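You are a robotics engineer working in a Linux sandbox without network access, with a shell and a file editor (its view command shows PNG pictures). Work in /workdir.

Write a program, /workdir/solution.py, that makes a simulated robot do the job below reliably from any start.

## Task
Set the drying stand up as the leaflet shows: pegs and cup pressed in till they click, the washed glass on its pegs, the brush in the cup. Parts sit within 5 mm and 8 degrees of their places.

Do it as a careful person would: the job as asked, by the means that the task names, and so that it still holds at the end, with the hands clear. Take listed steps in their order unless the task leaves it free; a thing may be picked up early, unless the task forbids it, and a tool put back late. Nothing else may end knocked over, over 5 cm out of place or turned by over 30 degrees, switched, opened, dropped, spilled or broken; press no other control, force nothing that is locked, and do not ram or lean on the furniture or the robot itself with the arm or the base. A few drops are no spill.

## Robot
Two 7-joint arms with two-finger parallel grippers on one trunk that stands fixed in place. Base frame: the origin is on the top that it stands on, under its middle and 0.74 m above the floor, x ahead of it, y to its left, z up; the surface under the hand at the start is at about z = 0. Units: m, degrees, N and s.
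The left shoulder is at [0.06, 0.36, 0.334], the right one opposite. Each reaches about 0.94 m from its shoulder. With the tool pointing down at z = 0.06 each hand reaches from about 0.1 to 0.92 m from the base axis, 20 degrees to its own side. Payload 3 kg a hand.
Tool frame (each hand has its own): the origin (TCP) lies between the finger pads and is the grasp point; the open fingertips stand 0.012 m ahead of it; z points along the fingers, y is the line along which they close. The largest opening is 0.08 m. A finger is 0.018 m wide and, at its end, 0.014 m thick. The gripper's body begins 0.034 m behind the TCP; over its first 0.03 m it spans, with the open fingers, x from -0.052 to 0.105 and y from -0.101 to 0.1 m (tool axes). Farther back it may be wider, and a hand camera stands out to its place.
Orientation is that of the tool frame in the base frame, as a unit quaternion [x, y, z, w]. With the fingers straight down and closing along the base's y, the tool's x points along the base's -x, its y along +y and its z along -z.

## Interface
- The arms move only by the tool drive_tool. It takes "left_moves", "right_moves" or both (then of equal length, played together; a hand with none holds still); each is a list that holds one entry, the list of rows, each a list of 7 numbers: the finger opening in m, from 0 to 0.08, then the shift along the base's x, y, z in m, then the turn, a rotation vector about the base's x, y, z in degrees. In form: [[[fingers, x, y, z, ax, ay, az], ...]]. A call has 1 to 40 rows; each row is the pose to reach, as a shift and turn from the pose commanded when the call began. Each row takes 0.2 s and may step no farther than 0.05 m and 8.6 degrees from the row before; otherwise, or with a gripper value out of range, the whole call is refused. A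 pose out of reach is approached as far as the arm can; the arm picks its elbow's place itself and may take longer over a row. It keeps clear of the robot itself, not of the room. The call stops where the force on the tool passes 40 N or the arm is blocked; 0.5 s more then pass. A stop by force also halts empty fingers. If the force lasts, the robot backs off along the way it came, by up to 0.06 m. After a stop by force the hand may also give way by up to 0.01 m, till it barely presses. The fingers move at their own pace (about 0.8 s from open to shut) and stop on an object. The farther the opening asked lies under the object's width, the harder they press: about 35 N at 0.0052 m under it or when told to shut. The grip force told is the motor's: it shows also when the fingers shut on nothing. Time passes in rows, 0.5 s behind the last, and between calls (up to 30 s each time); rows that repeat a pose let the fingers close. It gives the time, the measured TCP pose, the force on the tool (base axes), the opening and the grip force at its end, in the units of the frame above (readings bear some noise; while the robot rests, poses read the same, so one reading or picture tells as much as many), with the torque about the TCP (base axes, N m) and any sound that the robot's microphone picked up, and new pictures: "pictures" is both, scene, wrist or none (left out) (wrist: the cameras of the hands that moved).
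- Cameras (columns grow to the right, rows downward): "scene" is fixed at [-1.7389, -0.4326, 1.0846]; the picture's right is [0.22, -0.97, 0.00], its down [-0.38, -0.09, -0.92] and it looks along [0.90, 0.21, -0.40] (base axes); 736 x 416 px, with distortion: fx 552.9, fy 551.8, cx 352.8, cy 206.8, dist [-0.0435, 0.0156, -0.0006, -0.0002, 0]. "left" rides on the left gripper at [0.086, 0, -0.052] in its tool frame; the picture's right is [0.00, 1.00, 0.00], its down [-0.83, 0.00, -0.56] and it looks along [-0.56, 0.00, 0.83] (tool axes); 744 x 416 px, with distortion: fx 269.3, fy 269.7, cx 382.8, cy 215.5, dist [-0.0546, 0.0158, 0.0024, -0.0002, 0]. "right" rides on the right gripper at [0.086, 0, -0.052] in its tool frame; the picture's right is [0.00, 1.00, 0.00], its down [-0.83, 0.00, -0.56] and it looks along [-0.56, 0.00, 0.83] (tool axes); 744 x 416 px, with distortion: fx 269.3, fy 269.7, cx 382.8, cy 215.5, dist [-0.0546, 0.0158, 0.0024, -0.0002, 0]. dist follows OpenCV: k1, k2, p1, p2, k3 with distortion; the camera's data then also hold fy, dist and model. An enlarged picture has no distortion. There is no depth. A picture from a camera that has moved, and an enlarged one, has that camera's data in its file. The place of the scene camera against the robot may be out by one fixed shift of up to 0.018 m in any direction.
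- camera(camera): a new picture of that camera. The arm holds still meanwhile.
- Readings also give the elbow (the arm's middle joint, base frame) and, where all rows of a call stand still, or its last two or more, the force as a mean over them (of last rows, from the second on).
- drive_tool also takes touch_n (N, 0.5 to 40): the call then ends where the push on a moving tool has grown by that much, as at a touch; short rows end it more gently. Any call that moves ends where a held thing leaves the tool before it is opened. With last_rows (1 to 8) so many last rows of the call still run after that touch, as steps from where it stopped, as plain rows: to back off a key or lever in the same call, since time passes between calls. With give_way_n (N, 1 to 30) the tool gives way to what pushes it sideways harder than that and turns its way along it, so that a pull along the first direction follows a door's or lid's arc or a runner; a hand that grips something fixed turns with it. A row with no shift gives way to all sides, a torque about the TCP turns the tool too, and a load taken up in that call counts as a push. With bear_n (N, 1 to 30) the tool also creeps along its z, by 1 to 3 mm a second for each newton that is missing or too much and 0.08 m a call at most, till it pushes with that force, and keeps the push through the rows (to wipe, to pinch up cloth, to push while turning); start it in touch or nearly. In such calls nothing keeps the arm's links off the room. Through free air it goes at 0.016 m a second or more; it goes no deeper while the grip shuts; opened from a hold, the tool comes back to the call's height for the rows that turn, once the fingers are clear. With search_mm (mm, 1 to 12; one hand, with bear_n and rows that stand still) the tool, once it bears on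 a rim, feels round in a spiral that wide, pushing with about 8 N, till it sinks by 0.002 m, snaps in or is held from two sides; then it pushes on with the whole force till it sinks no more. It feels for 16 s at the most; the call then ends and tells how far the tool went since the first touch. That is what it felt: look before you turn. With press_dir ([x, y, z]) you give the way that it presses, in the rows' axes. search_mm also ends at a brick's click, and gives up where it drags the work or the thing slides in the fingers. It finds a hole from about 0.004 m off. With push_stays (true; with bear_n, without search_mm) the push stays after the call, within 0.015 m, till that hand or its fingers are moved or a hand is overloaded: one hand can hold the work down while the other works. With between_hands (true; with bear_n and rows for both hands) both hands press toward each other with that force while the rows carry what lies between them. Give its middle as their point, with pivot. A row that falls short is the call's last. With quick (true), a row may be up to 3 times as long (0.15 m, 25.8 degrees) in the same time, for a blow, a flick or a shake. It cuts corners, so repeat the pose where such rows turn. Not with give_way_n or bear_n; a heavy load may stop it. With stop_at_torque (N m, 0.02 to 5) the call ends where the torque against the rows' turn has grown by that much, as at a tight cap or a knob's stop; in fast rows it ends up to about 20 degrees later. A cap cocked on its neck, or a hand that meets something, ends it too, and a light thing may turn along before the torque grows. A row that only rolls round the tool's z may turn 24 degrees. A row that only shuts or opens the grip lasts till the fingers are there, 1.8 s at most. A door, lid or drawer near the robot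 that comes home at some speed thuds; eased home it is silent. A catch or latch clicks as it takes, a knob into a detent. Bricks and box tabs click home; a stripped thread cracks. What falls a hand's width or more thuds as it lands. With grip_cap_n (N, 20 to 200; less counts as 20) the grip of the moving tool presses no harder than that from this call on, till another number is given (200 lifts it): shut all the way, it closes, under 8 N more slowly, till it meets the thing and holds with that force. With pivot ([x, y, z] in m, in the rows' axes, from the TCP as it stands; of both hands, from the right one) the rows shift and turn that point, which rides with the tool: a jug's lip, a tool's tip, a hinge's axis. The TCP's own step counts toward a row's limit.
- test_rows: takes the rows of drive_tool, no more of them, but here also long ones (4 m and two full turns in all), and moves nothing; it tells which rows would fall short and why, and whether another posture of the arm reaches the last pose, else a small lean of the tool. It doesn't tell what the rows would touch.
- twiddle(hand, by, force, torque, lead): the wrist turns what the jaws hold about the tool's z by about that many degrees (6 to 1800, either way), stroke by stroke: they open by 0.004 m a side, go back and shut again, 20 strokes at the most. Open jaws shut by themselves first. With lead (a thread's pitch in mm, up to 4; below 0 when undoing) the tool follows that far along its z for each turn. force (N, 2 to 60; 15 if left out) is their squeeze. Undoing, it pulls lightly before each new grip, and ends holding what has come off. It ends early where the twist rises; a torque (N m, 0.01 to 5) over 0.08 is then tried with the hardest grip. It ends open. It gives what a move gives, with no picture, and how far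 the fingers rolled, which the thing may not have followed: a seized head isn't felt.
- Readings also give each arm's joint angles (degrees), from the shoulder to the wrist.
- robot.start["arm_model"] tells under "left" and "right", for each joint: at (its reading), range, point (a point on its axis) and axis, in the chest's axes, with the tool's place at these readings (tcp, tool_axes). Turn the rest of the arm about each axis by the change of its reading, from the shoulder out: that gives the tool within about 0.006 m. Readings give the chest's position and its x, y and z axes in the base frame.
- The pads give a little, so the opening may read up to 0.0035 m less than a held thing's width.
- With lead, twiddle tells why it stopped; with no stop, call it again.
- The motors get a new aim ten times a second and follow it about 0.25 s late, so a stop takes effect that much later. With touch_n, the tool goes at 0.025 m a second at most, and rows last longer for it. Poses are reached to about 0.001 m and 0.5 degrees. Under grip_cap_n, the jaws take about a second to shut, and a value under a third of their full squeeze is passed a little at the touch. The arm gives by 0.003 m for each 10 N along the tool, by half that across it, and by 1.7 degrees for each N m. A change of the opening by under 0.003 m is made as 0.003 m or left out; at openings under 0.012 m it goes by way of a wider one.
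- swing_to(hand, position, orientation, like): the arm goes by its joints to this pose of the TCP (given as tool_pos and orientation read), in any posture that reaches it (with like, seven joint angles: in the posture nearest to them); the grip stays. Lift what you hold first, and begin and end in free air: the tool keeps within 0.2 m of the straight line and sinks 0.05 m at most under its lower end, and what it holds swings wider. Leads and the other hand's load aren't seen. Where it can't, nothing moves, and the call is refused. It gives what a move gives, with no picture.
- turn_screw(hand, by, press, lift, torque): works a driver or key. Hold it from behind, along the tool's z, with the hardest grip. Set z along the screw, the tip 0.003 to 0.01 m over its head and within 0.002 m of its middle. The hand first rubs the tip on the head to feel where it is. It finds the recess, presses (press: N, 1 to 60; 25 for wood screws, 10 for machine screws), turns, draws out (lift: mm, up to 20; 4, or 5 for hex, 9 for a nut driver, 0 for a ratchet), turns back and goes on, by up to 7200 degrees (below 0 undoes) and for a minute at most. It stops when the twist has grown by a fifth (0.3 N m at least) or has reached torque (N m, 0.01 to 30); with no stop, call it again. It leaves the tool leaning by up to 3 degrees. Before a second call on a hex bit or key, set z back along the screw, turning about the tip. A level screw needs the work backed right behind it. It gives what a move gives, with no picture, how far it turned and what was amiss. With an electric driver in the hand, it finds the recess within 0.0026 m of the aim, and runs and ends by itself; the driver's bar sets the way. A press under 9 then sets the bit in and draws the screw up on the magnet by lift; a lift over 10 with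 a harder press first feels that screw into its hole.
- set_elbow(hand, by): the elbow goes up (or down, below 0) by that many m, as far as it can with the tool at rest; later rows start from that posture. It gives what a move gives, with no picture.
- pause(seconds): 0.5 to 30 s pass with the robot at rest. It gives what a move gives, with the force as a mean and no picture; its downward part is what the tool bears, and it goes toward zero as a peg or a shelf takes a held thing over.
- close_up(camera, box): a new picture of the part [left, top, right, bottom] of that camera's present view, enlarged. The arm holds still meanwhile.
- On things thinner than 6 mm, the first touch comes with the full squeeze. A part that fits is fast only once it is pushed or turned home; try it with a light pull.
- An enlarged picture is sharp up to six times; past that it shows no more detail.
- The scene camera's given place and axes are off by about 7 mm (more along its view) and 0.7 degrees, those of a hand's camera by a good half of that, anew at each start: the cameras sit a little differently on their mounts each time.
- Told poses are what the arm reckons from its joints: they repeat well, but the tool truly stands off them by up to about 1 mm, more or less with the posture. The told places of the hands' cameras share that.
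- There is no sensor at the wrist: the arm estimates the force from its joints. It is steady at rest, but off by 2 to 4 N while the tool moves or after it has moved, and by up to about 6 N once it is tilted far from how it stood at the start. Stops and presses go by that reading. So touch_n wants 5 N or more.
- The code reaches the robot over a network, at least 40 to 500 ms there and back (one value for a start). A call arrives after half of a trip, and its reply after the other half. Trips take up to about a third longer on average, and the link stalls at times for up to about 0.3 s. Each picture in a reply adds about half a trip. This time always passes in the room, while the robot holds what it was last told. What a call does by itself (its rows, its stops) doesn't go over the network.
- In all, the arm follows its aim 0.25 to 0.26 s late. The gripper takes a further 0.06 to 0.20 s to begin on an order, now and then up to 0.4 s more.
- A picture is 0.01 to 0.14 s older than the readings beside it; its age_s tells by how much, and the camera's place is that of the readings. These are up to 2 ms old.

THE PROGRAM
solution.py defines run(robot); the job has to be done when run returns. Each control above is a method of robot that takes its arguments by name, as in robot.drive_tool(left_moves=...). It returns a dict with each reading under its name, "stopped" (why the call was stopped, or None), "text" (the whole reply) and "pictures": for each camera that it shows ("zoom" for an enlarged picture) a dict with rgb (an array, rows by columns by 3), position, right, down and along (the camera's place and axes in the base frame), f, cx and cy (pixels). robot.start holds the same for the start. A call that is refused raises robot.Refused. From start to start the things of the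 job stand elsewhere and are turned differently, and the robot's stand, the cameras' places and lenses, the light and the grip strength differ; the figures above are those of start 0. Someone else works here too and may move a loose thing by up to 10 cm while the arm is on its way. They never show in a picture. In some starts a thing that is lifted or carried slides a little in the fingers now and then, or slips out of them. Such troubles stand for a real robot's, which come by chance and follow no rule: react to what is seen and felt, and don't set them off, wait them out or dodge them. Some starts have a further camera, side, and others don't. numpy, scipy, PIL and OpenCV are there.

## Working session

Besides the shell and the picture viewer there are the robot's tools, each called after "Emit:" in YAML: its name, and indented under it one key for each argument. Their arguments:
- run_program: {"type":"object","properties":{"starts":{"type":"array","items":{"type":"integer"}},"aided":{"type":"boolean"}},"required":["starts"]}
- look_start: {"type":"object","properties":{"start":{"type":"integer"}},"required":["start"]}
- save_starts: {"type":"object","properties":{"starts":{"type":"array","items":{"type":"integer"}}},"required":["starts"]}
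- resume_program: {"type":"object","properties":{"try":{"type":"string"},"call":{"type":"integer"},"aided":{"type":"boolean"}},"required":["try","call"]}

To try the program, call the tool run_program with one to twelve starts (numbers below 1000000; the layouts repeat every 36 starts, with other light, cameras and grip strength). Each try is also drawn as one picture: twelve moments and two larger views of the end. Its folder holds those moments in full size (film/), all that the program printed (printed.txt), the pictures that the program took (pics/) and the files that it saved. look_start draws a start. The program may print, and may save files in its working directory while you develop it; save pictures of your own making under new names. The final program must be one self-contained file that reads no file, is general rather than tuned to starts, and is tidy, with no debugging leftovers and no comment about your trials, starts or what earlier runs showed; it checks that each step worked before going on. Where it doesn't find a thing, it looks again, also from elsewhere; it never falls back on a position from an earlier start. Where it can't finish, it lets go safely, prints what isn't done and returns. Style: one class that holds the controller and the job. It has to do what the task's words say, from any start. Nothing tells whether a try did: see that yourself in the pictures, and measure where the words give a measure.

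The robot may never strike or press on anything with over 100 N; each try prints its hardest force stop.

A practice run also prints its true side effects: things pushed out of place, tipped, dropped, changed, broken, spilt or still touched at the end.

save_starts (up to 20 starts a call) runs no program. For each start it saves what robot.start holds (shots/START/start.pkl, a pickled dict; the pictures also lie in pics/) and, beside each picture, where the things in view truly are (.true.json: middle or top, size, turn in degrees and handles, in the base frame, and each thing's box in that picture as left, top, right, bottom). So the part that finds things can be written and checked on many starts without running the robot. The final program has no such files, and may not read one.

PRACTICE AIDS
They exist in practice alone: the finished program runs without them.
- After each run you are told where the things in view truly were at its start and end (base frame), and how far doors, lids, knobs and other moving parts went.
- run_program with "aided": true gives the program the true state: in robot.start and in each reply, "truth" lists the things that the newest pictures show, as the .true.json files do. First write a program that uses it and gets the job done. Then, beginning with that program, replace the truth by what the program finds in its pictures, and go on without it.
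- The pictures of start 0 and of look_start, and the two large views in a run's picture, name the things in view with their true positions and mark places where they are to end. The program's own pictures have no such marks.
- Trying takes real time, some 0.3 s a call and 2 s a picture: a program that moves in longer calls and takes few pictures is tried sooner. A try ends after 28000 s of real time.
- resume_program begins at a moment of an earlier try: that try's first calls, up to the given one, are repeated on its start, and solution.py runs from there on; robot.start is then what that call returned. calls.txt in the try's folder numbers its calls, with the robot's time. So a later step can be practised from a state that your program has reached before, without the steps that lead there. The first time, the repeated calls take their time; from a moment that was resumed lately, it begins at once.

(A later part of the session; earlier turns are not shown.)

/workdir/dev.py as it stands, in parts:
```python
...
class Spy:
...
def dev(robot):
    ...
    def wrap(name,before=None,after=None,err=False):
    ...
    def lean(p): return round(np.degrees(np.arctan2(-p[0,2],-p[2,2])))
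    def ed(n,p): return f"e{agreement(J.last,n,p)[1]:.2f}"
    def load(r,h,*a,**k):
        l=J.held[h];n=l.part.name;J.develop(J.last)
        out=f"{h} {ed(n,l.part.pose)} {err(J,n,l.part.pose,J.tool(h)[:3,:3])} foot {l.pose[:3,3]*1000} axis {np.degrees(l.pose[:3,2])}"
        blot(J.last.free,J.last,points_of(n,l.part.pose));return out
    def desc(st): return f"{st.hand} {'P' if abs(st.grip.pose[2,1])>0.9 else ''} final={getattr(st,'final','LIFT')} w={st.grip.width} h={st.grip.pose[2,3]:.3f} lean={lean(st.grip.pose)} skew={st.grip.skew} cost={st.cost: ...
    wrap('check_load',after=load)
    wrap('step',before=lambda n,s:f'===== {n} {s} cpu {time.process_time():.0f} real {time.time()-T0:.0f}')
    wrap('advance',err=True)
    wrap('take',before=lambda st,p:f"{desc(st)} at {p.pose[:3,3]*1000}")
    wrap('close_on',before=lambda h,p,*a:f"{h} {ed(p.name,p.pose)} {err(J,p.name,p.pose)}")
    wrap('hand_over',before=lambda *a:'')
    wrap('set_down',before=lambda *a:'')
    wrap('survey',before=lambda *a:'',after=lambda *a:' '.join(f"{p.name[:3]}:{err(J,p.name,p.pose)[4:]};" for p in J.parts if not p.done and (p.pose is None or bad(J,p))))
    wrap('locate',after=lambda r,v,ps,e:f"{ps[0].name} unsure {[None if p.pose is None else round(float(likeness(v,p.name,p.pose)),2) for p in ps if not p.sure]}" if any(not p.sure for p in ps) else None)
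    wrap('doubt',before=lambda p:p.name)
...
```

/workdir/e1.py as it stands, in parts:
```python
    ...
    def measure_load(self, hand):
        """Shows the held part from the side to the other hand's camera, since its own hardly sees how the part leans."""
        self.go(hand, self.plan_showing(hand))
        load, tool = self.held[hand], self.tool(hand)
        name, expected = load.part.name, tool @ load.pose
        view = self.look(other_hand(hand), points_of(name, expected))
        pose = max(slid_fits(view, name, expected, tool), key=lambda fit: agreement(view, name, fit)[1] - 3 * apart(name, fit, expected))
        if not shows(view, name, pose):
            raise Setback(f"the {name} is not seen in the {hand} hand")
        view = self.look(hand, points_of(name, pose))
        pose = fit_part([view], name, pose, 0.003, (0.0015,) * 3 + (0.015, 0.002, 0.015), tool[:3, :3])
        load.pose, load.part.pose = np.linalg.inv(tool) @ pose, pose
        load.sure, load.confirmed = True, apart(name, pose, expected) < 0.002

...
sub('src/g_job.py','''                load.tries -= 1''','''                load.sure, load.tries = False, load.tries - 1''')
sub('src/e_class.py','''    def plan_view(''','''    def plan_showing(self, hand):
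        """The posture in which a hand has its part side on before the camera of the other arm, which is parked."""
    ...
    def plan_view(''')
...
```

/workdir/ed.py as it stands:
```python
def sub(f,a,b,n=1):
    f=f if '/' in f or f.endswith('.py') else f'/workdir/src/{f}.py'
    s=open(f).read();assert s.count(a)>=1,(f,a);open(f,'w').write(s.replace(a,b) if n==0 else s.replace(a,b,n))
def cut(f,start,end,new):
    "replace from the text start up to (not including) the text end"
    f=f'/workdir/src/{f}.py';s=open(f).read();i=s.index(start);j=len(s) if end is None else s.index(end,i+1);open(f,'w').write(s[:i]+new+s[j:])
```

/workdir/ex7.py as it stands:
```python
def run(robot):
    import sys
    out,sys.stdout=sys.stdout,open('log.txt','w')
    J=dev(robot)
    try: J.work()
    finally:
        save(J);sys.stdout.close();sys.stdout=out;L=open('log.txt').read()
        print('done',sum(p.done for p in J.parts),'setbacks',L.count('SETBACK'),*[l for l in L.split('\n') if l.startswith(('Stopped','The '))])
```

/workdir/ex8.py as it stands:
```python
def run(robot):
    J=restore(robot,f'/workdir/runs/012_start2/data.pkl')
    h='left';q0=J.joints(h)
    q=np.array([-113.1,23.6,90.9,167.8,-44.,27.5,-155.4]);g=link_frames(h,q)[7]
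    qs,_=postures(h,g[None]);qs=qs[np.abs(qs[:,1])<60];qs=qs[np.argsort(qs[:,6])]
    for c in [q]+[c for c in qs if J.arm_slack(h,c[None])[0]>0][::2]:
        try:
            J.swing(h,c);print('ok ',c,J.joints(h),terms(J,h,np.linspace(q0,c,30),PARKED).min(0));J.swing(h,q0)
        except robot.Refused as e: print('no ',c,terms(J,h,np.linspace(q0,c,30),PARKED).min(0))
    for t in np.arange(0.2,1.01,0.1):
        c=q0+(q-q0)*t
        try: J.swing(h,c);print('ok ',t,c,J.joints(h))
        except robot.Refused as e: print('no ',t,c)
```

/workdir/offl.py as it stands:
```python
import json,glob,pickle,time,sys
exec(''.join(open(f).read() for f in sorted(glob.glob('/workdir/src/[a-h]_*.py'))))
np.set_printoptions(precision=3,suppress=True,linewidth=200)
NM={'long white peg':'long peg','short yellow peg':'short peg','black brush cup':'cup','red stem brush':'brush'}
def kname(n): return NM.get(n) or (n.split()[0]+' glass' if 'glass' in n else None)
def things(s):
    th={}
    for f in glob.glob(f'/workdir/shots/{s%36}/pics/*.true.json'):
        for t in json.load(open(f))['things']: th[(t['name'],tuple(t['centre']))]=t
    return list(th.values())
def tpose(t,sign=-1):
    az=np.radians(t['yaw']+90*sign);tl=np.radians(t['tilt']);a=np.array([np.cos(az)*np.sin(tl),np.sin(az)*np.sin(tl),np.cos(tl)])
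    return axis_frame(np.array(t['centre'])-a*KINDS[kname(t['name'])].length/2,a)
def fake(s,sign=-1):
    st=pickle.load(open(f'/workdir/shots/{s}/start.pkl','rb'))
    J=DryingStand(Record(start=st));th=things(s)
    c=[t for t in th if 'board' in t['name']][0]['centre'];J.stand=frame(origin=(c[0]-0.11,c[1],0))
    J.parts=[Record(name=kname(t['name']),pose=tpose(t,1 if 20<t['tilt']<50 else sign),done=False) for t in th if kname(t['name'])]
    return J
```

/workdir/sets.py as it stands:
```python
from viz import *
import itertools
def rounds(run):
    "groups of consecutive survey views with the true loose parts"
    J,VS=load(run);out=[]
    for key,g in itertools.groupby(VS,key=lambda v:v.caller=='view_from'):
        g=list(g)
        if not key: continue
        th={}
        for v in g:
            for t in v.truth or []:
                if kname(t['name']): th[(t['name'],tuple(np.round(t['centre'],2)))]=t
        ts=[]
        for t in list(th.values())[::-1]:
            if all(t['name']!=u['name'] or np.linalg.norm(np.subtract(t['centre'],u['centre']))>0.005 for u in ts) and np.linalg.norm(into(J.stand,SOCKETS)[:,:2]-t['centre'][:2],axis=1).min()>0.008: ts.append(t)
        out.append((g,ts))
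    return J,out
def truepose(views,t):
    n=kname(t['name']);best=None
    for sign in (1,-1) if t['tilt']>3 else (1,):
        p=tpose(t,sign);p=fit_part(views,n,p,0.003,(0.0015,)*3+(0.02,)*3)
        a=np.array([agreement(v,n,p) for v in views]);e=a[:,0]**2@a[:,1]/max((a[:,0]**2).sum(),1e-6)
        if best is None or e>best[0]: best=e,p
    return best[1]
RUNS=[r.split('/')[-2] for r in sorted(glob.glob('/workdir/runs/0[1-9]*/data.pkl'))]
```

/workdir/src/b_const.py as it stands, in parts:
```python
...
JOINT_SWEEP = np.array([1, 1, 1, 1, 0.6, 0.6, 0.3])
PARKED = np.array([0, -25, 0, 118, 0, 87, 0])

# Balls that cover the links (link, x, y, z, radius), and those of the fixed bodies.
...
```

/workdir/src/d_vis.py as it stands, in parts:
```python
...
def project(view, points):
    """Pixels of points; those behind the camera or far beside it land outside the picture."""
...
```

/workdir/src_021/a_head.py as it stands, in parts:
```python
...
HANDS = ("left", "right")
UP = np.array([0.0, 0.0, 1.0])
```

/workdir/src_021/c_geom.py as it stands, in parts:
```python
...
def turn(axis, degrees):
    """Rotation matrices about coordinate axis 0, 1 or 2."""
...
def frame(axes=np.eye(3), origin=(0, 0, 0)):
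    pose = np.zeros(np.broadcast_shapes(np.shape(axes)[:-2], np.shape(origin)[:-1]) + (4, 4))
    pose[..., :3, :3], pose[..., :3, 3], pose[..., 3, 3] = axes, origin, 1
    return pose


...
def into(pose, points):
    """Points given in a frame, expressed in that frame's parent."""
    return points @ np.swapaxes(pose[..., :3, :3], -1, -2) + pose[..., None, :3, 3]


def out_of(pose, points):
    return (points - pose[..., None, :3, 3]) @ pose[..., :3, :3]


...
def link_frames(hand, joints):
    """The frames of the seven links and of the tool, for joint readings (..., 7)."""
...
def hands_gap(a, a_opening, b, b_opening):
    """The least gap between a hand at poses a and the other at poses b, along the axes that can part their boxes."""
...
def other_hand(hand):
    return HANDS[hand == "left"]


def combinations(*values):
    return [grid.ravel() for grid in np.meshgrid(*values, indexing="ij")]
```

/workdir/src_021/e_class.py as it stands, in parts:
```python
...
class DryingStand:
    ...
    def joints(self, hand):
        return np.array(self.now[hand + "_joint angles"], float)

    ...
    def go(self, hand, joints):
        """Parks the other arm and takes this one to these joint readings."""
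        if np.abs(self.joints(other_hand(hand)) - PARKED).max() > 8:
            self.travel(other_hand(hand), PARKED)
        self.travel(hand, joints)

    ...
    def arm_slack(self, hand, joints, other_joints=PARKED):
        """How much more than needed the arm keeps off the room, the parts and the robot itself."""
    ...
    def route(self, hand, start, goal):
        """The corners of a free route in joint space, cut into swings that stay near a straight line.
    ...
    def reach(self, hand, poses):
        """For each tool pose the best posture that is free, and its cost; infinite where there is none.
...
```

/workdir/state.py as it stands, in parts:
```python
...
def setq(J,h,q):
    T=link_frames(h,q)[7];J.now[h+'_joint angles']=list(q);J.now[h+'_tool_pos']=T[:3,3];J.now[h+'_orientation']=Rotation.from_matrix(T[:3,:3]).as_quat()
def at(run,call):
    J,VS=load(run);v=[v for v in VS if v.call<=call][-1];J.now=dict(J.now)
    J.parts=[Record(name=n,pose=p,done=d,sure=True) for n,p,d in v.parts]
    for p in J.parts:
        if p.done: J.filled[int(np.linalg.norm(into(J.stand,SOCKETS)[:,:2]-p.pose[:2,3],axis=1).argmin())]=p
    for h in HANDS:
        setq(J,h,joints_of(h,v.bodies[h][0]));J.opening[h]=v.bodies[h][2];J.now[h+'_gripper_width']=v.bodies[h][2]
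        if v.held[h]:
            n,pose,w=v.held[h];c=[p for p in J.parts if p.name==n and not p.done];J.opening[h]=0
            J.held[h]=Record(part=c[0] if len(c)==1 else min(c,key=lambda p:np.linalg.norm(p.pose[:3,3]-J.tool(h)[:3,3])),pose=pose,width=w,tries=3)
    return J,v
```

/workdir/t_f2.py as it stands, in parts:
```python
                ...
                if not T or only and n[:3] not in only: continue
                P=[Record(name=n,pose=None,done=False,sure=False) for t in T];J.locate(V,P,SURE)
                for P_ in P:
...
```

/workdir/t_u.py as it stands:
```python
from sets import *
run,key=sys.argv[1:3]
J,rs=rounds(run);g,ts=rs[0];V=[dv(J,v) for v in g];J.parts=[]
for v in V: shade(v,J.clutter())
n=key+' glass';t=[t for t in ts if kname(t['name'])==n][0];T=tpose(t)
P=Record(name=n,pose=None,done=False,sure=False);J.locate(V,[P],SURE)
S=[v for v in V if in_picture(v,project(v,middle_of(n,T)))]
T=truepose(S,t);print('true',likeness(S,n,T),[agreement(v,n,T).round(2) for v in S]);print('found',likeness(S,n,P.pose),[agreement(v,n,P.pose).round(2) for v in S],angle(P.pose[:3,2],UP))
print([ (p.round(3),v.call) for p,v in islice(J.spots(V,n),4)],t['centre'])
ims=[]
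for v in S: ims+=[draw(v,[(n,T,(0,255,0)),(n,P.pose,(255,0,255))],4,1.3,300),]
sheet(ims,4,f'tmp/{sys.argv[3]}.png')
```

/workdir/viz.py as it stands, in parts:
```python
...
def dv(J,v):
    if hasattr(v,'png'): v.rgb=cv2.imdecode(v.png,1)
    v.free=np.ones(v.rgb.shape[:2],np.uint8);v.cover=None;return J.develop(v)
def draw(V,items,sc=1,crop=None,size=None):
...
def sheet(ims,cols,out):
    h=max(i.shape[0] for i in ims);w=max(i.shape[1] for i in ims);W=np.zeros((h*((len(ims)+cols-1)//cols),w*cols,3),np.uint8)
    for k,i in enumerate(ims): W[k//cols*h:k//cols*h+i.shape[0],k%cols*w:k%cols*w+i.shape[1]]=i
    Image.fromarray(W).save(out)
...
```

```bash
cd /workdir && cp src_021/b_const.py src/b_const.py && sed -i "s|f=f'/workdir/src/{f}.py';s=open|f=f if '/' in f or f.endswith('.py') else f'/workdir/src/{f}.py';s=open|" ed.py && diff -r src src_021; python e1.py && sed -i 's/J.locate(V,P,SURE)/J.locate(V,P,False)/' t_f2.py && sed -i 's/J.locate(V,\[P\],SURE)/J.locate(V,[P],False)/' t_u.py && sed -i 's/tries=3)/tries=3,sure=True,confirmed=False)/' state.py && cat > t_sh.py <<'E'
from state import *
np.set_printoptions(precision=2)
for run in sys.argv[1:]:
    J,VS=load(run)
    for v in [v for v in VS if v.caller=='check_load'][::5]:
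        J,v=at(run,v.call);h=v.hand;t=time.time();q=J.plan_showing(h);T=link_frames(h,q)[7];t=time.time()-t
        setq(J,other_hand(h),PARKED);r=J.route(h,J.joints(h),q)
        print(v.held[h][0],h,q.round(),T[:3,3],T[:3,2],J.reach(h,T[None])[0],len(r),f'{t:.1f}s')
E
export OPENBLAS_NUM_THREADS=1; python t_sh.py 021_start13 021_start6
```

```text
long peg right [ 13.  26.  37.  96.  54.  45. -29.] [0.51 0.22 0.37] [-0.25  0.82 -0.52] [0.5] 1 0.3s
long peg left [ 26.  26.  21.  90.  59.  51. -29.] [ 0.53 -0.23  0.38] [-0.25 -0.82 -0.52] [0.52] 1 0.2s
short peg left [ 34.  28.  13.  86.  62.  53. -29.] [ 0.53 -0.24  0.38] [-0.25 -0.82 -0.52] [0.68] 3 0.2s
short peg right [ 22.  27.  28.  92.  57.  48. -29.] [0.52 0.24 0.37] [-0.25  0.82 -0.52] [0.57] 1 0.2s
blue glass right [ 25.  25.  21.  91.  58.  52. -29.] [0.53 0.22 0.39] [-0.25  0.82 -0.52] [0.47] 1 0.2s
orange glass right [ 27.  27.  20.  89.  59.  51. -29.] [0.53 0.23 0.38] [-0.25  0.82 -0.52] [0.57] 1 0.2s
pink glass left [ 30.  27.  17.  88.  60.  51. -29.] [ 0.53 -0.24  0.38] [-0.25 -0.82 -0.52] [0.61] 2 0.2s
long peg left [ 14.  28.  39.  96.  53.  42. -29.] [ 0.5  -0.24  0.36] [-0.25 -0.82 -0.52] [0.59] 1 0.1s
long peg left [ 26.  26.  21.  90.  59.  51. -29.] [ 0.53 -0.23  0.38] [-0.25 -0.82 -0.52] [0.51] 1 0.2s
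short peg right [ 27.  28.  21.  89.  59.  50. -29.] [0.53 0.24 0.38] [-0.25  0.82 -0.51] [0.59] 1 0.1s
short peg left [ 27.  27.  21.  89.  59.  50. -29.] [ 0.53 -0.24  0.37] [-0.25 -0.82 -0.52] [0.58] 1 0.2s
blue glass left [ 25.  26.  22.  90.  58.  52. -29.] [ 0.53 -0.22  0.39] [-0.25 -0.82 -0.52] [0.5] 1 0.2s
orange glass right [ 25.  27.  24.  90.  58.  50. -29.] [0.52 0.23 0.38] [-0.25  0.82 -0.51] [0.55] 2 0.2s
pink glass left [ 28.  27.  20.  89.  59.  51. -29.] [ 0.53 -0.24  0.38] [-0.25 -0.82 -0.52] [0.59] 1 0.2s
```

```bash
cd /workdir && cat > t_sh2.py <<'E'
from state import *
np.set_printoptions(precision=2)
J,v=at('021_start13',308);hand='right';other='left';J.held={h:None for h in HANDS}
parked = link_frames(other, PARKED)[7]
for ac in (0,10,20):
  for dn in (0,15,25):
    across, down, distance, roll, face = combinations((ac,-ac), (dn,), (0.2, 0.23), range(0, 360, 10), (-105, -95, 95, 105))
    sight = parked @ J.lens[other].on_tool @ frame(turn(1, across) @ turn(0, -down))
    poses = sight @ frame(turn(2, roll) @ turn(0, face), distance[:, None] * UP) @ frame(origin=(0,0,-0.025))
    poses = poses[hands_gap(parked, 0.08, poses, 0.06) > 0.055]
    c,q=J.reach(hand,poses);i=c.argmin();m=poses[i]@[0,0,0.025,1];e=(parked@J.lens[other].on_tool)[:3,3];d=m[:3]-e
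    print(ac,dn,c[i].round(2),q[i].round(),poses[i][:3,3],poses[i][:3,2],'hits',e-d*e[2]/d[2],J.arm_slack(hand,q[i][None]))
E
export OPENBLAS_NUM_THREADS=1; python t_sh2.py
```

```text
0 0 3.49 [  29.   44.   29.   86.  138.   60. -109.] [0.52 0.34 0.36] [0.13 0.91 0.4 ] hits [0.77 0.36 0.  ] [0.1]
0 15 3.87 [ 19.  62.  50.  73. 131.  64.  43.] [0.56 0.34 0.4 ] [0.21 0.74 0.64] hits [1.04 0.36 0.  ] [0.07]
0 25 4.09 [  25.   69.   49.   58.  126.   70. -141.] [0.58 0.35 0.43] [0.16 0.62 0.77] hits [1.34 0.36 0.  ] [0.04]
10 0 2.27 [  20.   36.   37.   94.  126.   45. -101.] [0.52 0.3  0.37] [0.09 0.98 0.17] hits [0.77 0.24 0.  ] [0.13]
10 15 2.39 [  16.   42.   41.   85.  124.   47. -117.] [0.56 0.3  0.41] [0.11 0.95 0.28] hits [1.05 0.21 0.  ] [0.1]
10 25 2.74 [ 22.  46.  35.  80. 136.  63.  43.] [0.58 0.3  0.43] [0.17 0.82 0.55] hits [1.35 0.18 0.  ] [0.08]
20 0 1.41 [ -5.  45.  70.  97.  71.  21. -61.] [0.51 0.26 0.39] [-0.09  0.98 -0.16] hits [0.77 0.11 0.  ] [0.11]
20 15 2.01 [ 22.  29.  30.  98. 145.  50.  51.] [0.55 0.26 0.42] [0.29 0.91 0.28] hits [1.07 0.05 0.  ] [0.14]
20 25 2.49 [ 12.  58.  52.  85. 141.  82.  11.] [0.57 0.28 0.44] [0.33 0.52 0.79] hits [ 1.39 -0.01  0.  ] [0.07]
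```

```bash
cd /workdir && sed -i 's/for dn in (0,15,25)/for dn in (-18,-25,-32)/; s/for ac in (0,10,20)/for ac in (10,20,28)/' t_sh2.py && export OPENBLAS_NUM_THREADS=1; python t_sh2.py; python - <<'E'
from offl import *
S=np.array([fake(s).stand[:2,3] for s in range(36)]);print(S.min(0),S.max(0))
E
```

```text
10 -18 2.02 [ 22.  33.  34.  99. 112.  50. -69.] [0.46 0.3  0.34] [-0.14  0.99  0.06] hits [0.55 0.26 0.  ] [0.12]
10 -25 1.93 [  9.  47.  52.  93.  79.  51. -45.] [0.44 0.3  0.34] [-0.43  0.9   0.05] hits [0.48 0.27 0.  ] [0.09]
10 -32 1.89 [ 14.  45.  48.  90.  70.  57. -29.] [0.41 0.31 0.34] [-0.57  0.82 -0.05] hits [0.41 0.28 0.  ] [0.09]
20 -18 1.27 [ -2.  43.  63. 100.  67.  39. -37.] [0.46 0.26 0.36] [-0.36  0.92 -0.14] hits [0.54 0.16 0.  ] [0.11]
20 -25 1.24 [  6.  48.  53.  89.  58.  62. -21.] [0.44 0.27 0.35] [-0.63  0.77 -0.07] hits [0.47 0.17 0.  ] [0.07]
20 -32 1.2 [ 30.  33.  20.  92.  78.  73. -21.] [0.41 0.27 0.35] [-0.63  0.76 -0.15] hits [0.4  0.19 0.  ] [0.09]
28 -18 0.98 [ 46.  14.   4. 111. 104.  48. -45.] [0.44 0.23 0.37] [-0.13  0.96 -0.23] hits [0.53 0.07 0.  ] [0.12]
28 -25 0.77 [ 17.  30.  33.  97.  75.  67. -21.] [0.43 0.24 0.36] [-0.57  0.8  -0.16] hits [0.45 0.09 0.  ] [0.1]
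28 -32 0.86 [  7.  31.  48. 101.  66.  58. -13.] [0.4  0.25 0.36] [-0.57  0.79 -0.24] hits [0.38 0.12 0.  ] [0.1]
[ 0.305 -0.148] [0.355 0.102]
```

```bash
cd /workdir && cat > e2.py <<'E'
from ed import *
cut('e_class','    def plan_showing(','    def plan_view(','')
sub('g_job','self.go(hand, self.plan_showing(hand))','self.go(hand, SHOWING)')
sub('b_const','''PARKED = np.array([0, -25, 0, 118, 0, 87, 0])
''','''
# Joint readings of a parked arm, and of one that has its load side on before the parked arm's camera.
PARKED = np.array([0, -25, 0, 118, 0, 87, 0])
SHOWING = np.array([28, 33, 22, 92, 76, 70, -21])
''')
sub('dev.py','''    wrap('step',''','''    wrap('measure_load',after=lambda r,h:load(r,h)+f' confirmed {J.held[h].confirmed}')
    wrap('step',''')
E
python e2.py; cat > t_sh.py <<'E'
from state import *
np.set_printoptions(precision=3)
J,v=at('021_start13',308)
for h in HANDS:
    o=other_hand(h);T=link_frames(h,SHOWING)[7];P=link_frames(o,PARKED)[7];C=P@J.lens[o].on_tool
    J.lens[o].pose=C
    print(T[:3],out_of(T,C[None,:3,3]),hands_gap(P,0.08,T,0.06),J.arm_slack(h,SHOWING[None]),project(J.lens[o],into(T,np.array([[0,0,0],[0,0,0.11],[0.1,0,0],[-0.1,0,0]]))))
E
export OPENBLAS_NUM_THREADS=1; python t_sh.py; (python t_f2.py 021_start11 021_start12 021_start13 021_start7 020_start30 020_start20 021_start5 & python t_f2.py 020_start0 020_start14 020_start24 020_start27 021_start6 021_start8 021_start10; wait) | sort
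```

```text
[[-0.804 -0.025 -0.594  0.427]
 [ 0.571  0.245 -0.783 -0.266]
 [ 0.165 -0.969 -0.183  0.338]] [[ 0.013 -0.24   0.054]] 0.06581171323068907 [0.099] [[502.126  92.793]
 [393.286  -9.732]
 [644.292 -49.31 ]
 [419.491 175.743]]
[[-0.804  0.025 -0.594  0.427]
 [-0.571  0.245  0.783  0.266]
 [ 0.165  0.969 -0.183  0.338]] [[0.013 0.24  0.055]] 0.06581171323068907 [0.098] [[262.174  92.414]
 [371.173  -9.841]
 [119.635 -50.276]
 [344.777 175.524]]
0:0 5 11 30s lon74 lon48 sho76 sho75 sho72 cup55 bru62 gre77 blu79 ora73 pur66 pin74
0:14 103 12 13s sho82 sho69 sho65 cup73 bru77 gre36!!16mm31d blu78 ora78 pur63 pin72
0:14 220 3 9s sho80 bruMISSING greMISSING bluMISSING oraMISSING purMISSING pinMISSING
0:14 320 3 2s ora80 pur72 pin74
0:14 5 11 24s lon82 lon53 sho72 sho71 sho71 cup74 bru65 gre61 blu87 ora70 pur64 pin74
0:14 90 5 12s sho79 sho76 sho72 cupMISSING bru72 gre80 blu84 ora78 pur74 pin74
0:20 220 3 6s sho89 bru66 gre76 bluMISSING ora63 pur47!!12mm25d pin32!!26mm67d
0:20 33 12 27s lon69 lon52 sho80 sho69 sho64 cup66 bru61 gre63 blu61 ora63 pur57 pin60
0:20 5 11 23s lon66 lon41!!21mm12d sho77 sho68 sho66 cup69 bru64 gre71 blu70 ora63 pur71 pin67
0:24 194 3 7s sho87 bruMISSING gre68!!39mm77d bluMISSING oraMISSING purMISSING pinMISSING
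0:24 331 3 1s pur65 pin81
0:24 5 11 13s lon66 lon62 sho79 sho73 sho67 cup70 bru70 gre69 blu75 ora73 pur72 pin76
0:27 280 3 2s pur60 pin72
0:27 5 11 13s lon69 lon60 sho86 sho83 sho72 cup81 bru70 gre71 blu74 ora77 pur71 pin75
0:30 160 3 6s sho88 sho85 sho84 bruMISSING greMISSING bluMISSING oraMISSING purMISSING
0:30 237 3 6s sho90 bruMISSING greMISSING bluMISSING ora41!!286mm85d pur35!!195mm72d
0:30 261 3 6s sho81 bruMISSING greMISSING bluMISSING oraMISSING purMISSING
0:30 5 11 14s lon75 lon68 sho77 sho75 sho75 cup84 bru71 gre71 blu73 ora81 pur72 pin75
1:10 5 11 22s lon59 lon59 sho86 sho82 sho76 cup82 bru76 gre69 blu84 ora80 pur82 pin81
1:10 71 3 19s lon59 sho80 sho78 shoMISSING cup59!!34mm79d bruMISSING greMISSING bluMISSING ora35!!368mm84d purMISSING pinMISSING
1:10 83 3 9s lon67 sho83 sho82 sho72 cup81 bruMISSING greMISSING bluMISSING oraMISSING purMISSING pinMISSING
1:11 197 3 6s sho92 bruMISSING greMISSING bluMISSING oraMISSING purMISSING pinMISSING
1:11 238 3 5s bru49 gre79 blu80 ora77 pur75 pin77
1:11 5 11 24s lon77 lon55 sho81 sho81 sho79 cup69!!13mm0d bru75 gre47!!28mm81d blu88 ora79 pur79 pin76
1:11 98 3 9s sho88 sho86 sho83 cup85 bruMISSING greMISSING blu66!!34mm84d oraMISSING purMISSING pinMISSING
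1:12 223 3 4s bruMISSING gre74 blu80 ora75 pur78 pin83
1:12 5 11 24s lon51 lon48 sho80 sho78 sho76 cup81 bru74 gre61!!48mm92d blu81 ora77 pur78 pin80
1:13 5 11 25s lon70 lon58 sho81 sho79 sho74 cup82 bru67 gre79 blu82 ora70 pur85 pin76
1:5 5 11 15s lon80 lon76 sho83 sho82 sho74 cup85 bru76 gre79 blu79 ora77 pur74 pin82
1:6 232 3 3s bru75 blu80 ora73 pur74 pin66
1:6 5 11 30s lon56 lon45!!4mm3d sho65 sho63 sho62 cup71 bru58 gre62 blu60 ora68 pur70 pin59!!4mm1d
1:7 225 3 6s sho80 bruMISSING gre36!!162mm79d bluMISSING ora65 pur74!!13mm79d pinMISSING
1:7 33 12 19s lon61 lon55 sho77 sho73 sho72 cup77 bru70 gre67 blu64 ora69 pur69 pin69
1:7 5 11 20s lon53 lon45 sho83 sho74 sho74 cup75 bru75 gre73 bluMISSING ora78 pur75 pin77
1:8 147 3 6s sho83 sho79 bruMISSING greMISSING bluMISSING oraMISSING purMISSING pinMISSING
1:8 5 11 13s lon71 lon65 sho86 sho84 sho82 cup84 bru68 gre65 blu79 ora79 pur71 pin81
```

```bash
cd /workdir && sed 's/^    try: J.work()/    co=J.close_on\n    def close_on(h,*a):\n        co(h,*a);J.held[h].sure=False\n    J.close_on=close_on\n    try: J.work()/' ex7.py > ex8.py && cat ex8.py && cat src/[a-h]_*.py dev.py ex8.py > solution.py && export OPENBLAS_NUM_THREADS=1 && python ksim.py 13 | cut -c1-400
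```

```text
def run(robot):
    import sys
    out,sys.stdout=sys.stdout,open('log.txt','w')
    J=dev(robot)
    co=J.close_on
    def close_on(h,*a):
        co(h,*a);J.held[h].sure=False
    J.close_on=close_on
    try: J.work()
    finally:
        save(J);sys.stdout.close();sys.stdout=out;L=open('log.txt').read()
        print('done',sum(p.done for p in J.parts),'setbacks',L.count('SETBACK'),*[l for l in L.split('\n') if l.startswith(('Stopped','The '))])
13 -1 None 52s 86sw lon rLIFT1 H (15s 9sw);
```

Emit:
run_program:
  starts: [13,24,2,4]
  aided: true

```text
start 13: the program ran to its end; ended at 725 s after 397 calls; force stops 0; side effects: none; picture: runs/022_start13/film.png
truly, at the start (base frame, m): green glass downstem middle [0.428, -0.427, 0.057], turned -178.0 degrees; blue glass mouth tube middle [0.45, -0.362, 0.054], turned 61.0 degrees; orange glass bowl middle [0.255, -0.409, 0.035], turned -87.0 degrees; purple glass reducer middle [0.551, -0.416, 0.036], turned 36.0 degrees; pink glass bowl middle [0.22, -0.289, 0.034], turned 62.0 degrees; red stem brush middle [0.275, -0.288, 0.075], turned -90.0 degrees; long white peg middle [0.211, 0.183, 0.019], turned -113.0 degrees; long white peg middle [0.346, 0.208, 0.024], turned 110.0 degrees; short yellow peg middle [0.193, 0.099, 0.019], turned 141.0 degrees; short yellow peg middle [0.401, 0.119, 0.03], turned -143.0 degrees; short yellow peg middle [0.485, 0.302, 0.019], turned 119.0 degrees; black brush cup middle [0.457, 0.038, 0.024], turned 20.0 degrees; drying stand leaflet middle [0.622, -0.098, 0.144], turned -90.0 degrees; blue work board middle [0.465, -0.098, 0.021], turned -90.0 degrees; slate drying base middle [0.355, -0.098, 0.021], turned -90.0 degrees
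truly, at the end (base frame, m): green glass downstem middle [0.388, -0.023, 0.087], turned -73.0 degrees; blue glass mouth tube middle [0.389, -0.172, 0.084], turned 111.0 degrees; orange glass bowl middle [0.321, -0.023, 0.065], turned 122.0 degrees; purple glass reducer middle [0.321, -0.098, 0.066], turned -10.0 degrees; pink glass bowl middle [0.321, -0.173, 0.063], turned 171.0 degrees; red stem brush middle [0.388, -0.098, 0.099], turned -45.0 degrees; long white peg middle [0.389, -0.023, 0.066], turned 98.0 degrees; long white peg middle [0.389, -0.173, 0.066], turned 165.0 degrees; short yellow peg middle [0.321, -0.098, 0.047], turned 98.0 degrees; short yellow peg middle [0.321, -0.173, 0.047], turned 135.0 degrees; short yellow peg middle [0.321, -0.023, 0.048], turned 140.0 degrees; black brush cup middle [0.389, -0.098, 0.048], turned -29.0 degrees
done 12 setbacks 1

start 24: the program ran to its end; ended at 720 s after 413 calls; force stops 0; side effects: none; picture: runs/022_start24/film.png
truly, at the start (base frame, m): green glass downstem middle [0.398, -0.21, 0.057], turned -141.0 degrees; blue glass mouth tube middle [0.253, -0.287, 0.054], turned 71.0 degrees; orange glass bowl middle [0.364, -0.461, 0.014], turned -14.0 degrees; purple glass reducer middle [0.332, -0.295, 0.036], turned 88.0 degrees; pink glass bowl middle [0.195, -0.455, 0.013], turned 1.0 degrees; red stem brush middle [0.225, -0.238, 0.075], turned -90.0 degrees; long white peg middle [0.302, 0.194, 0.024], turned 12.0 degrees; long white peg middle [0.368, 0.263, 0.024], turned -148.0 degrees; short yellow peg middle [0.168, 0.171, 0.03], turned 163.0 degrees; short yellow peg middle [0.256, 0.315, 0.03], turned 148.0 degrees; short yellow peg middle [0.415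, 0.163, 0.03], turned -28.0 degrees; black brush cup middle [0.178, 0.08, 0.024], turned 102.0 degrees; drying stand leaflet middle [0.572, -0.048, 0.144], turned -90.0 degrees; blue work board middle [0.415, -0.048, 0.021], turned -90.0 degrees; slate drying base middle [0.305, -0.048, 0.021], turned -90.0 degrees
truly, at the end (base frame, m): green glass downstem middle [0.339, 0.027, 0.087], turned -110.0 degrees; blue glass mouth tube middle [0.338, -0.122, 0.084], turned 162.0 degrees; orange glass bowl middle [0.27, 0.028, 0.065], turned 142.0 degrees; purple glass reducer middle [0.271, -0.048, 0.066], turned -140.0 degrees; pink glass bowl middle [0.271, -0.123, 0.063], turned -30.0 degrees; red stem brush middle [0.337, -0.047, 0.099], turned -44.0 degrees; long white peg middle [0.339, -0.123, 0.066], turned 68.0 degrees; long white peg middle [0.338, 0.027, 0.066], turned 144.0 degrees; short yellow peg middle [0.27, -0.048, 0.047], turned 75.0 degrees; short yellow peg middle [0.27, 0.027, 0.048], turned 164.0 degrees; short yellow peg middle [0.271, -0.123, 0.047], turned -159.0 degrees; black brush cup middle [0.338, -0.048, 0.048], turned 118.0 degrees
done 12 setbacks 0

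start 2: the program ran to its end; ended at 762 s after 403 calls; force stops 0; side effects: none; picture: runs/022_start2/film.png
truly, at the start (base frame, m): green glass downstem middle [0.25, -0.237, 0.057], turned -1.0 degrees; blue glass mouth tube middle [0.358, -0.222, 0.054], turned -30.0 degrees; orange glass bowl middle [0.515, -0.35, 0.035], turned -115.0 degrees; purple glass reducer middle [0.45, -0.388, 0.012], turned -2.0 degrees; pink glass bowl middle [0.224, -0.31, 0.034], turned -17.0 degrees; red stem brush middle [0.275, -0.188, 0.075], turned -90.0 degrees; long white peg middle [0.453, 0.166, 0.024], turned 23.0 degrees; long white peg middle [0.484, 0.046, 0.026], turned 65.0 degrees; short yellow peg middle [0.344, 0.377, 0.014], turned -81.0 degrees; short yellow peg middle [0.253, 0.361, 0.03], turned -118.0 degrees; short yellow peg middle [0.206, 0.273, 0.019], turned 93.0 degrees; black brush cup middle [0.411, 0.394, 0.013], turned -102.0 degrees; drying stand leaflet middle [0.622, 0.002, 0.144], turned -90.0 degrees; blue work board middle [0.465, 0.002, 0.021], turned -90.0 degrees; slate drying base middle [0.355, 0.002, 0.021], turned -90.0 degrees
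truly, at the end (base frame, m): green glass downstem middle [0.39, 0.077, 0.087], turned 61.0 degrees; blue glass mouth tube middle [0.388, -0.074, 0.084], turned 11.0 degrees; orange glass bowl middle [0.32, 0.076, 0.065], turned -159.0 degrees; purple glass reducer middle [0.321, 0.002, 0.066], turned -112.0 degrees; pink glass bowl middle [0.32, -0.073, 0.063], turned 176.0 degrees; red stem brush middle [0.389, 0.001, 0.099], turned -62.0 degrees; long white peg middle [0.388, -0.074, 0.066], turned 81.0 degrees; long white peg middle [0.389, 0.077, 0.066], turned 0.0 degrees; short yellow peg middle [0.321, 0.002, 0.047], turned 7.0 degrees; short yellow peg middle [0.321, 0.077, 0.048], turned 30.0 degrees; short yellow peg middle [0.32, -0.073, 0.048], turned 135.0 degrees; black brush cup middle [0.389, 0.001, 0.048], turned 19.0 degrees
done 12 setbacks 0

start 4: the program ran to its end; ended at 791 s after 416 calls; force stops 0; side effects: none; picture: runs/022_start4/film.png
truly, at the start (base frame, m): green glass downstem middle [0.476, -0.443, 0.057], turned 103.0 degrees; blue glass mouth tube middle [0.21, -0.406, 0.054], turned 155.0 degrees; orange glass bowl middle [0.265, -0.363, 0.035], turned 62.0 degrees; purple glass reducer middle [0.299, -0.446, 0.036], turned 62.0 degrees; pink glass bowl middle [0.394, -0.3, 0.034], turned -24.0 degrees; red stem brush middle [0.275, -0.288, 0.075], turned -90.0 degrees; long white peg middle [0.474, -0.032, 0.024], turned -175.0 degrees; long white peg middle [0.476, 0.028, 0.024], turned -147.0 degrees; short yellow peg middle [0.383, 0.159, 0.03], turned -134.0 degrees; short yellow peg middle [0.241, 0.313, 0.024], turned 54.0 degrees; short yellow peg middle [0.149, -0.148, 0.014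], turned -12.0 degrees; black brush cup middle [0.315, 0.242, 0.024], turned -127.0 degrees; drying stand leaflet middle [0.622, -0.098, 0.144], turned -90.0 degrees; blue work board middle [0.465, -0.098, 0.021], turned -90.0 degrees; slate drying base middle [0.355, -0.098, 0.021], turned -90.0 degrees
truly, at the end (base frame, m): green glass downstem middle [0.389, -0.023, 0.087], turned -167.0 degrees; blue glass mouth tube middle [0.39, -0.174, 0.084], turned -140.0 degrees; orange glass bowl middle [0.32, -0.023, 0.065], turned -149.0 degrees; purple glass reducer middle [0.32, -0.098, 0.066], turned -103.0 degrees; pink glass bowl middle [0.322, -0.173, 0.063], turned 7.0 degrees; red stem brush middle [0.389, -0.097, 0.099], turned -46.0 degrees; long white peg middle [0.389, -0.173, 0.066], turned 155.0 degrees; long white peg middle [0.389, -0.023, 0.066], turned 114.0 degrees; short yellow peg middle [0.321, -0.023, 0.048], turned 150.0 degrees; short yellow peg middle [0.321, -0.173, 0.047], turned -134.0 degrees; short yellow peg middle [0.321, -0.098, 0.047], turned -98.0 degrees; black brush cup middle [0.389, -0.098, 0.048], turned -101.0 degrees
done 12 setbacks 2
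```

```bash
cd /workdir; cat > st3.py <<'E'
import re,glob,sys,numpy as np,collections
R=collections.defaultdict(list)
for f in sorted(sum([glob.glob(f'runs/{p}*/log.txt') for p in sys.argv[1:]],[])):
    name=None;prev=''
    for l in open(f):
        if m:=re.search(r'===== (.*) \d cpu',l): name=m[1]
        if m:=re.search(r'\[(\d+)\] +measure_load (\w+) e([\d.]+) err \[(.*)\] tilt ([\d.]+)/(\d+).*confirmed (\w+)',l):
            e=np.linalg.norm([float(x) for x in m[4].split()]);R[name].append((float(m[3]),e,abs(float(m[5])-float(m[6])),m[7]=='True',f.split('/')[1][1:].replace('_start',':')+'@'+m[1]))
for k,v in sorted(R.items()):
    a=np.array([x[:4] for x in v]);print(k,len(v),'e',np.percentile(a[:,0],[0,10,50]).round(2),'err',np.percentile(a[:,1],[50,90,100]).round(1),'tilt',np.percentile(a[:,2],[50,90,100]).round(1),[f'{x[4]} e{x[0]} {x[1]:.1f}mm {x[2]:.0f}d {x[3]}' for x in v if x[1]>2.2 or x[2]>2.5 or not x[3]])
E
python st3.py 022; python st2.py 022; cat sb.sh; bash sb.sh 022_start13 022_start4; grep -c REFUSED runs/022*/log.txt
```

```text
blue glass 4 e [0.87 0.88 0.9 ] err [1.  1.5 1.7] tilt [0.4 0.5 0.6] ['22:13@289 e0.87 0.9mm 0d False']
brush 4 e [0.88 0.88 0.89] err [1.3 1.7 1.9] tilt [0.1 0.3 0.3] []
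cup 9 e [0.88 0.89 0.93] err [1.2 1.5 2.1] tilt [0.2 0.6 0.7] ['22:13@133 e0.95 1.2mm 1d False', '22:4@134 e0.88 1.2mm 0d False']
green glass 4 e [0.82 0.83 0.85] err [1.1 1.5 1.7] tilt [0.2 0.4 0.5] []
long peg 16 e [0.6  0.72 0.79] err [1.6 2.5 2.8] tilt [0.5 0.9 1. ] ['22:2@42 e0.75 2.8mm 0d True', '22:2@78 e0.71 2.6mm 1d True', '22:4@62 e0.73 2.4mm 0d True']
orange glass 5 e [0.79 0.83 0.88] err [1.  1.5 1.6] tilt [0.3 0.5 0.6] ['22:24@328 e0.79 1.0mm 0d False']
pink glass 5 e [0.89 0.89 0.9 ] err [1.3 1.4 1.4] tilt [0.3 0.4 0.4] []
purple glass 5 e [0.82 0.82 0.84] err [1.5 1.7 1.8] tilt [0.4 0.7 0.8] ['22:2@351 e0.82 1.3mm 0d False']
short peg 21 e [0.88 0.91 0.94] err [1.4 1.9 2.3] tilt [0.3 0.6 0.9] ['22:2@194 e0.93 2.3mm 1d True']
blue glass 8 e [0.89 0.9  0.92] err [0.9 1.4 1.6] tilt [0.4 0.7 0.8] []
brush 8 e [0.88 0.89 0.9 ] err [1.  1.3 1.3] tilt [0.3 0.5 0.5] []
cup 12 e [0.86 0.88 0.92] err [0.8 1.3 1.5] tilt [0.2 0.3 0.3] []
green glass 8 e [0.76 0.79 0.86] err [0.7 1.3 1.6] tilt [0.3 0.5 0.6] []
long peg 24 e [0.73 0.81 0.92] err [1.2 1.7 2.3] tilt [0.2 0.6 0.8] ['22:4@48 e0.79 2.3mm 0d']
orange glass 9 e [0.88 0.88 0.91] err [0.8 1.5 1.7] tilt [0.2 0.7 0.7] []
pink glass 9 e [0.83 0.84 0.9 ] err [0.8 1.2 1.4] tilt [0.2 0.3 0.4] []
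purple glass 9 e [0.87 0.89 0.96] err [0.6 1.1 1.9] tilt [0.2 0.4 0.5] []
short peg 33 e [0.87 0.92 0.95] err [1.  1.5 1.8] tilt [0.1 0.3 0.5] []
for d in "$@"; do echo "== $d"; grep -E "SETBACK|unsure|survey [a-z]|set_down|LIFT|thud|crack" runs/$d/log.txt | sed -E 's/; the commanded.*//; s/ open=.*//' | cut -c1-150; echo "refused $(grep -c REFUSED runs/$d/log.txt)"; done
== 022_start13
[34]   locate purple glass unsure [0.7]
[79] take right  final=LIFT w=0.038 h=0.018 lean=-90 skew=0 cost=0.5
[129]  SETBACK the cup has slid in the left hand
refused 0
== 022_start4
[114]  SETBACK things round the cup are not where they seemed
[334]  SETBACK the right arm was stopped: stopped (right hand): the held thing left the tool
refused 1
runs/022_start13/log.txt:0
runs/022_start2/log.txt:0
runs/022_start24/log.txt:0
runs/022_start4/log.txt:1
```

```bash
cd /workdir && sed -n '/^\[10[0-9]\] step/,/^\[13[0-9]\]/p;/^\[32[0-9]\] step/,/^\[37[0-9]\]/p' runs/022_start4/log.txt | cut -c1-200; cat > viz3.py <<'E'
from viz import *
J,VS=load(sys.argv[1]);ims=[]
for i,v in enumerate(VS):
    if v.caller=='measure_load' and not v.held[v.hand]:
        dv(J,v);h=other_hand(v.hand);n,p,w=VS[i+2].held[h] or v.held[h]
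        ims.append(cv2.resize(draw(v,[(n,v.bodies[h][1]@p,(255,0,255))]),(372,208),interpolation=cv2.INTER_AREA))
sheet(ims[:16],4,'tmp/v.png')
E
python viz3.py 022_start2
```

```text
[109] step ===== cup 1 cpu 35 real 356
[109] take right  final=False w=0.027 h=0.023 lean=-90 skew=0 cost=3.7 open=0.043 shift=[ 0.  0. 65.] at [338.1 223.9  24.9]
[114] doubt cup
[114]  SETBACK things round the cup are not where they seemed
[115] survey 
[123]   survey 
[123] take left  final=False w=0.027 h=0.021 lean=-105 skew=0 cost=4.1 open=0.043 shift=[ 0.  0. 65.] at [350.4 189.2  24.6]
[126] close_on left e0.86 err [-0.9 -0.1  0.1] tilt 90.9/90
[134]   measure_load left e0.88 err [-0.4 -0.2  1.1] tilt 100.9/101 foot [25.3  0.4  1.8] axis [-56.3  -0.1  10.6] confirmed False
[324] step ===== orange glass 3 cpu 88 real 983
[324] take right  final=True w=0.0145 h=0.043 lean=0 skew=0 cost=2.1 open=0.030 shift=[24.1 -6.5 31.2] at [ 264.7 -363.6   10.9]
[329] close_on right e0.84 err [-1.1 -0.4 -0.4] tilt 0.1/0
   [334] swing right [] [ 288.3 -370.    84.9] F [0.6, 1.2, 0.0] w 0.0 27.2 stopped (right hand): the held thing left the tool
[334]  SETBACK the right arm was stopped: stopped (right hand): the held thing left the tool; the commanded pose is now the measured one
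[335] doubt orange glass
[335] survey 
[343]   survey 
[343] take right  final=True w=0.0145 h=0.043 lean=0 skew=0 cost=1.8 open=0.030 shift=[39.2 10.5 50.8] at [ 288.3 -372.2   11. ]
[349] close_on right e0.87 err [-1.7 -0.3 -0.1] tilt 0.0/0
   [354] REFUSED swing_to it found no way there; nothing moved [  43.    -0.   -45.   133.8 -105.7   -6.9  -37.5]
[361]   measure_load right e0.88 err [-0.4 -1.2 -0.1] tilt 79.1/79 foot [ 0.7  0.3 42.9] axis [  0.3   0.1 -57.3] confirmed True
[361] put right cost 0.4
[363]   check_load right e0.88 err [ 0.6 -0.4  0.3] tilt 0.3/1 foot [ 0.6  0.1 42.9] axis [  0.3   0.1 -57.3]
[363]   sight [-0.3  0.  -0.1] axis [-0.2 -0.1]
[365]   check_load right e0.90 err [ 0.5 -0.1  0.7] tilt 0.2/0 foot [ 0.5 -0.  42.6] axis [  0.3   0.1 -57.3]
   [367] drive right [5] [320.4 -23.7  83.5] F [0.1, -0.3, 0.6] w 0.0136 20.5 
[370]   sits True e0.92 apart 0.9 err [-0.2 -0.8 -0.1] tilt 0.4/0
```

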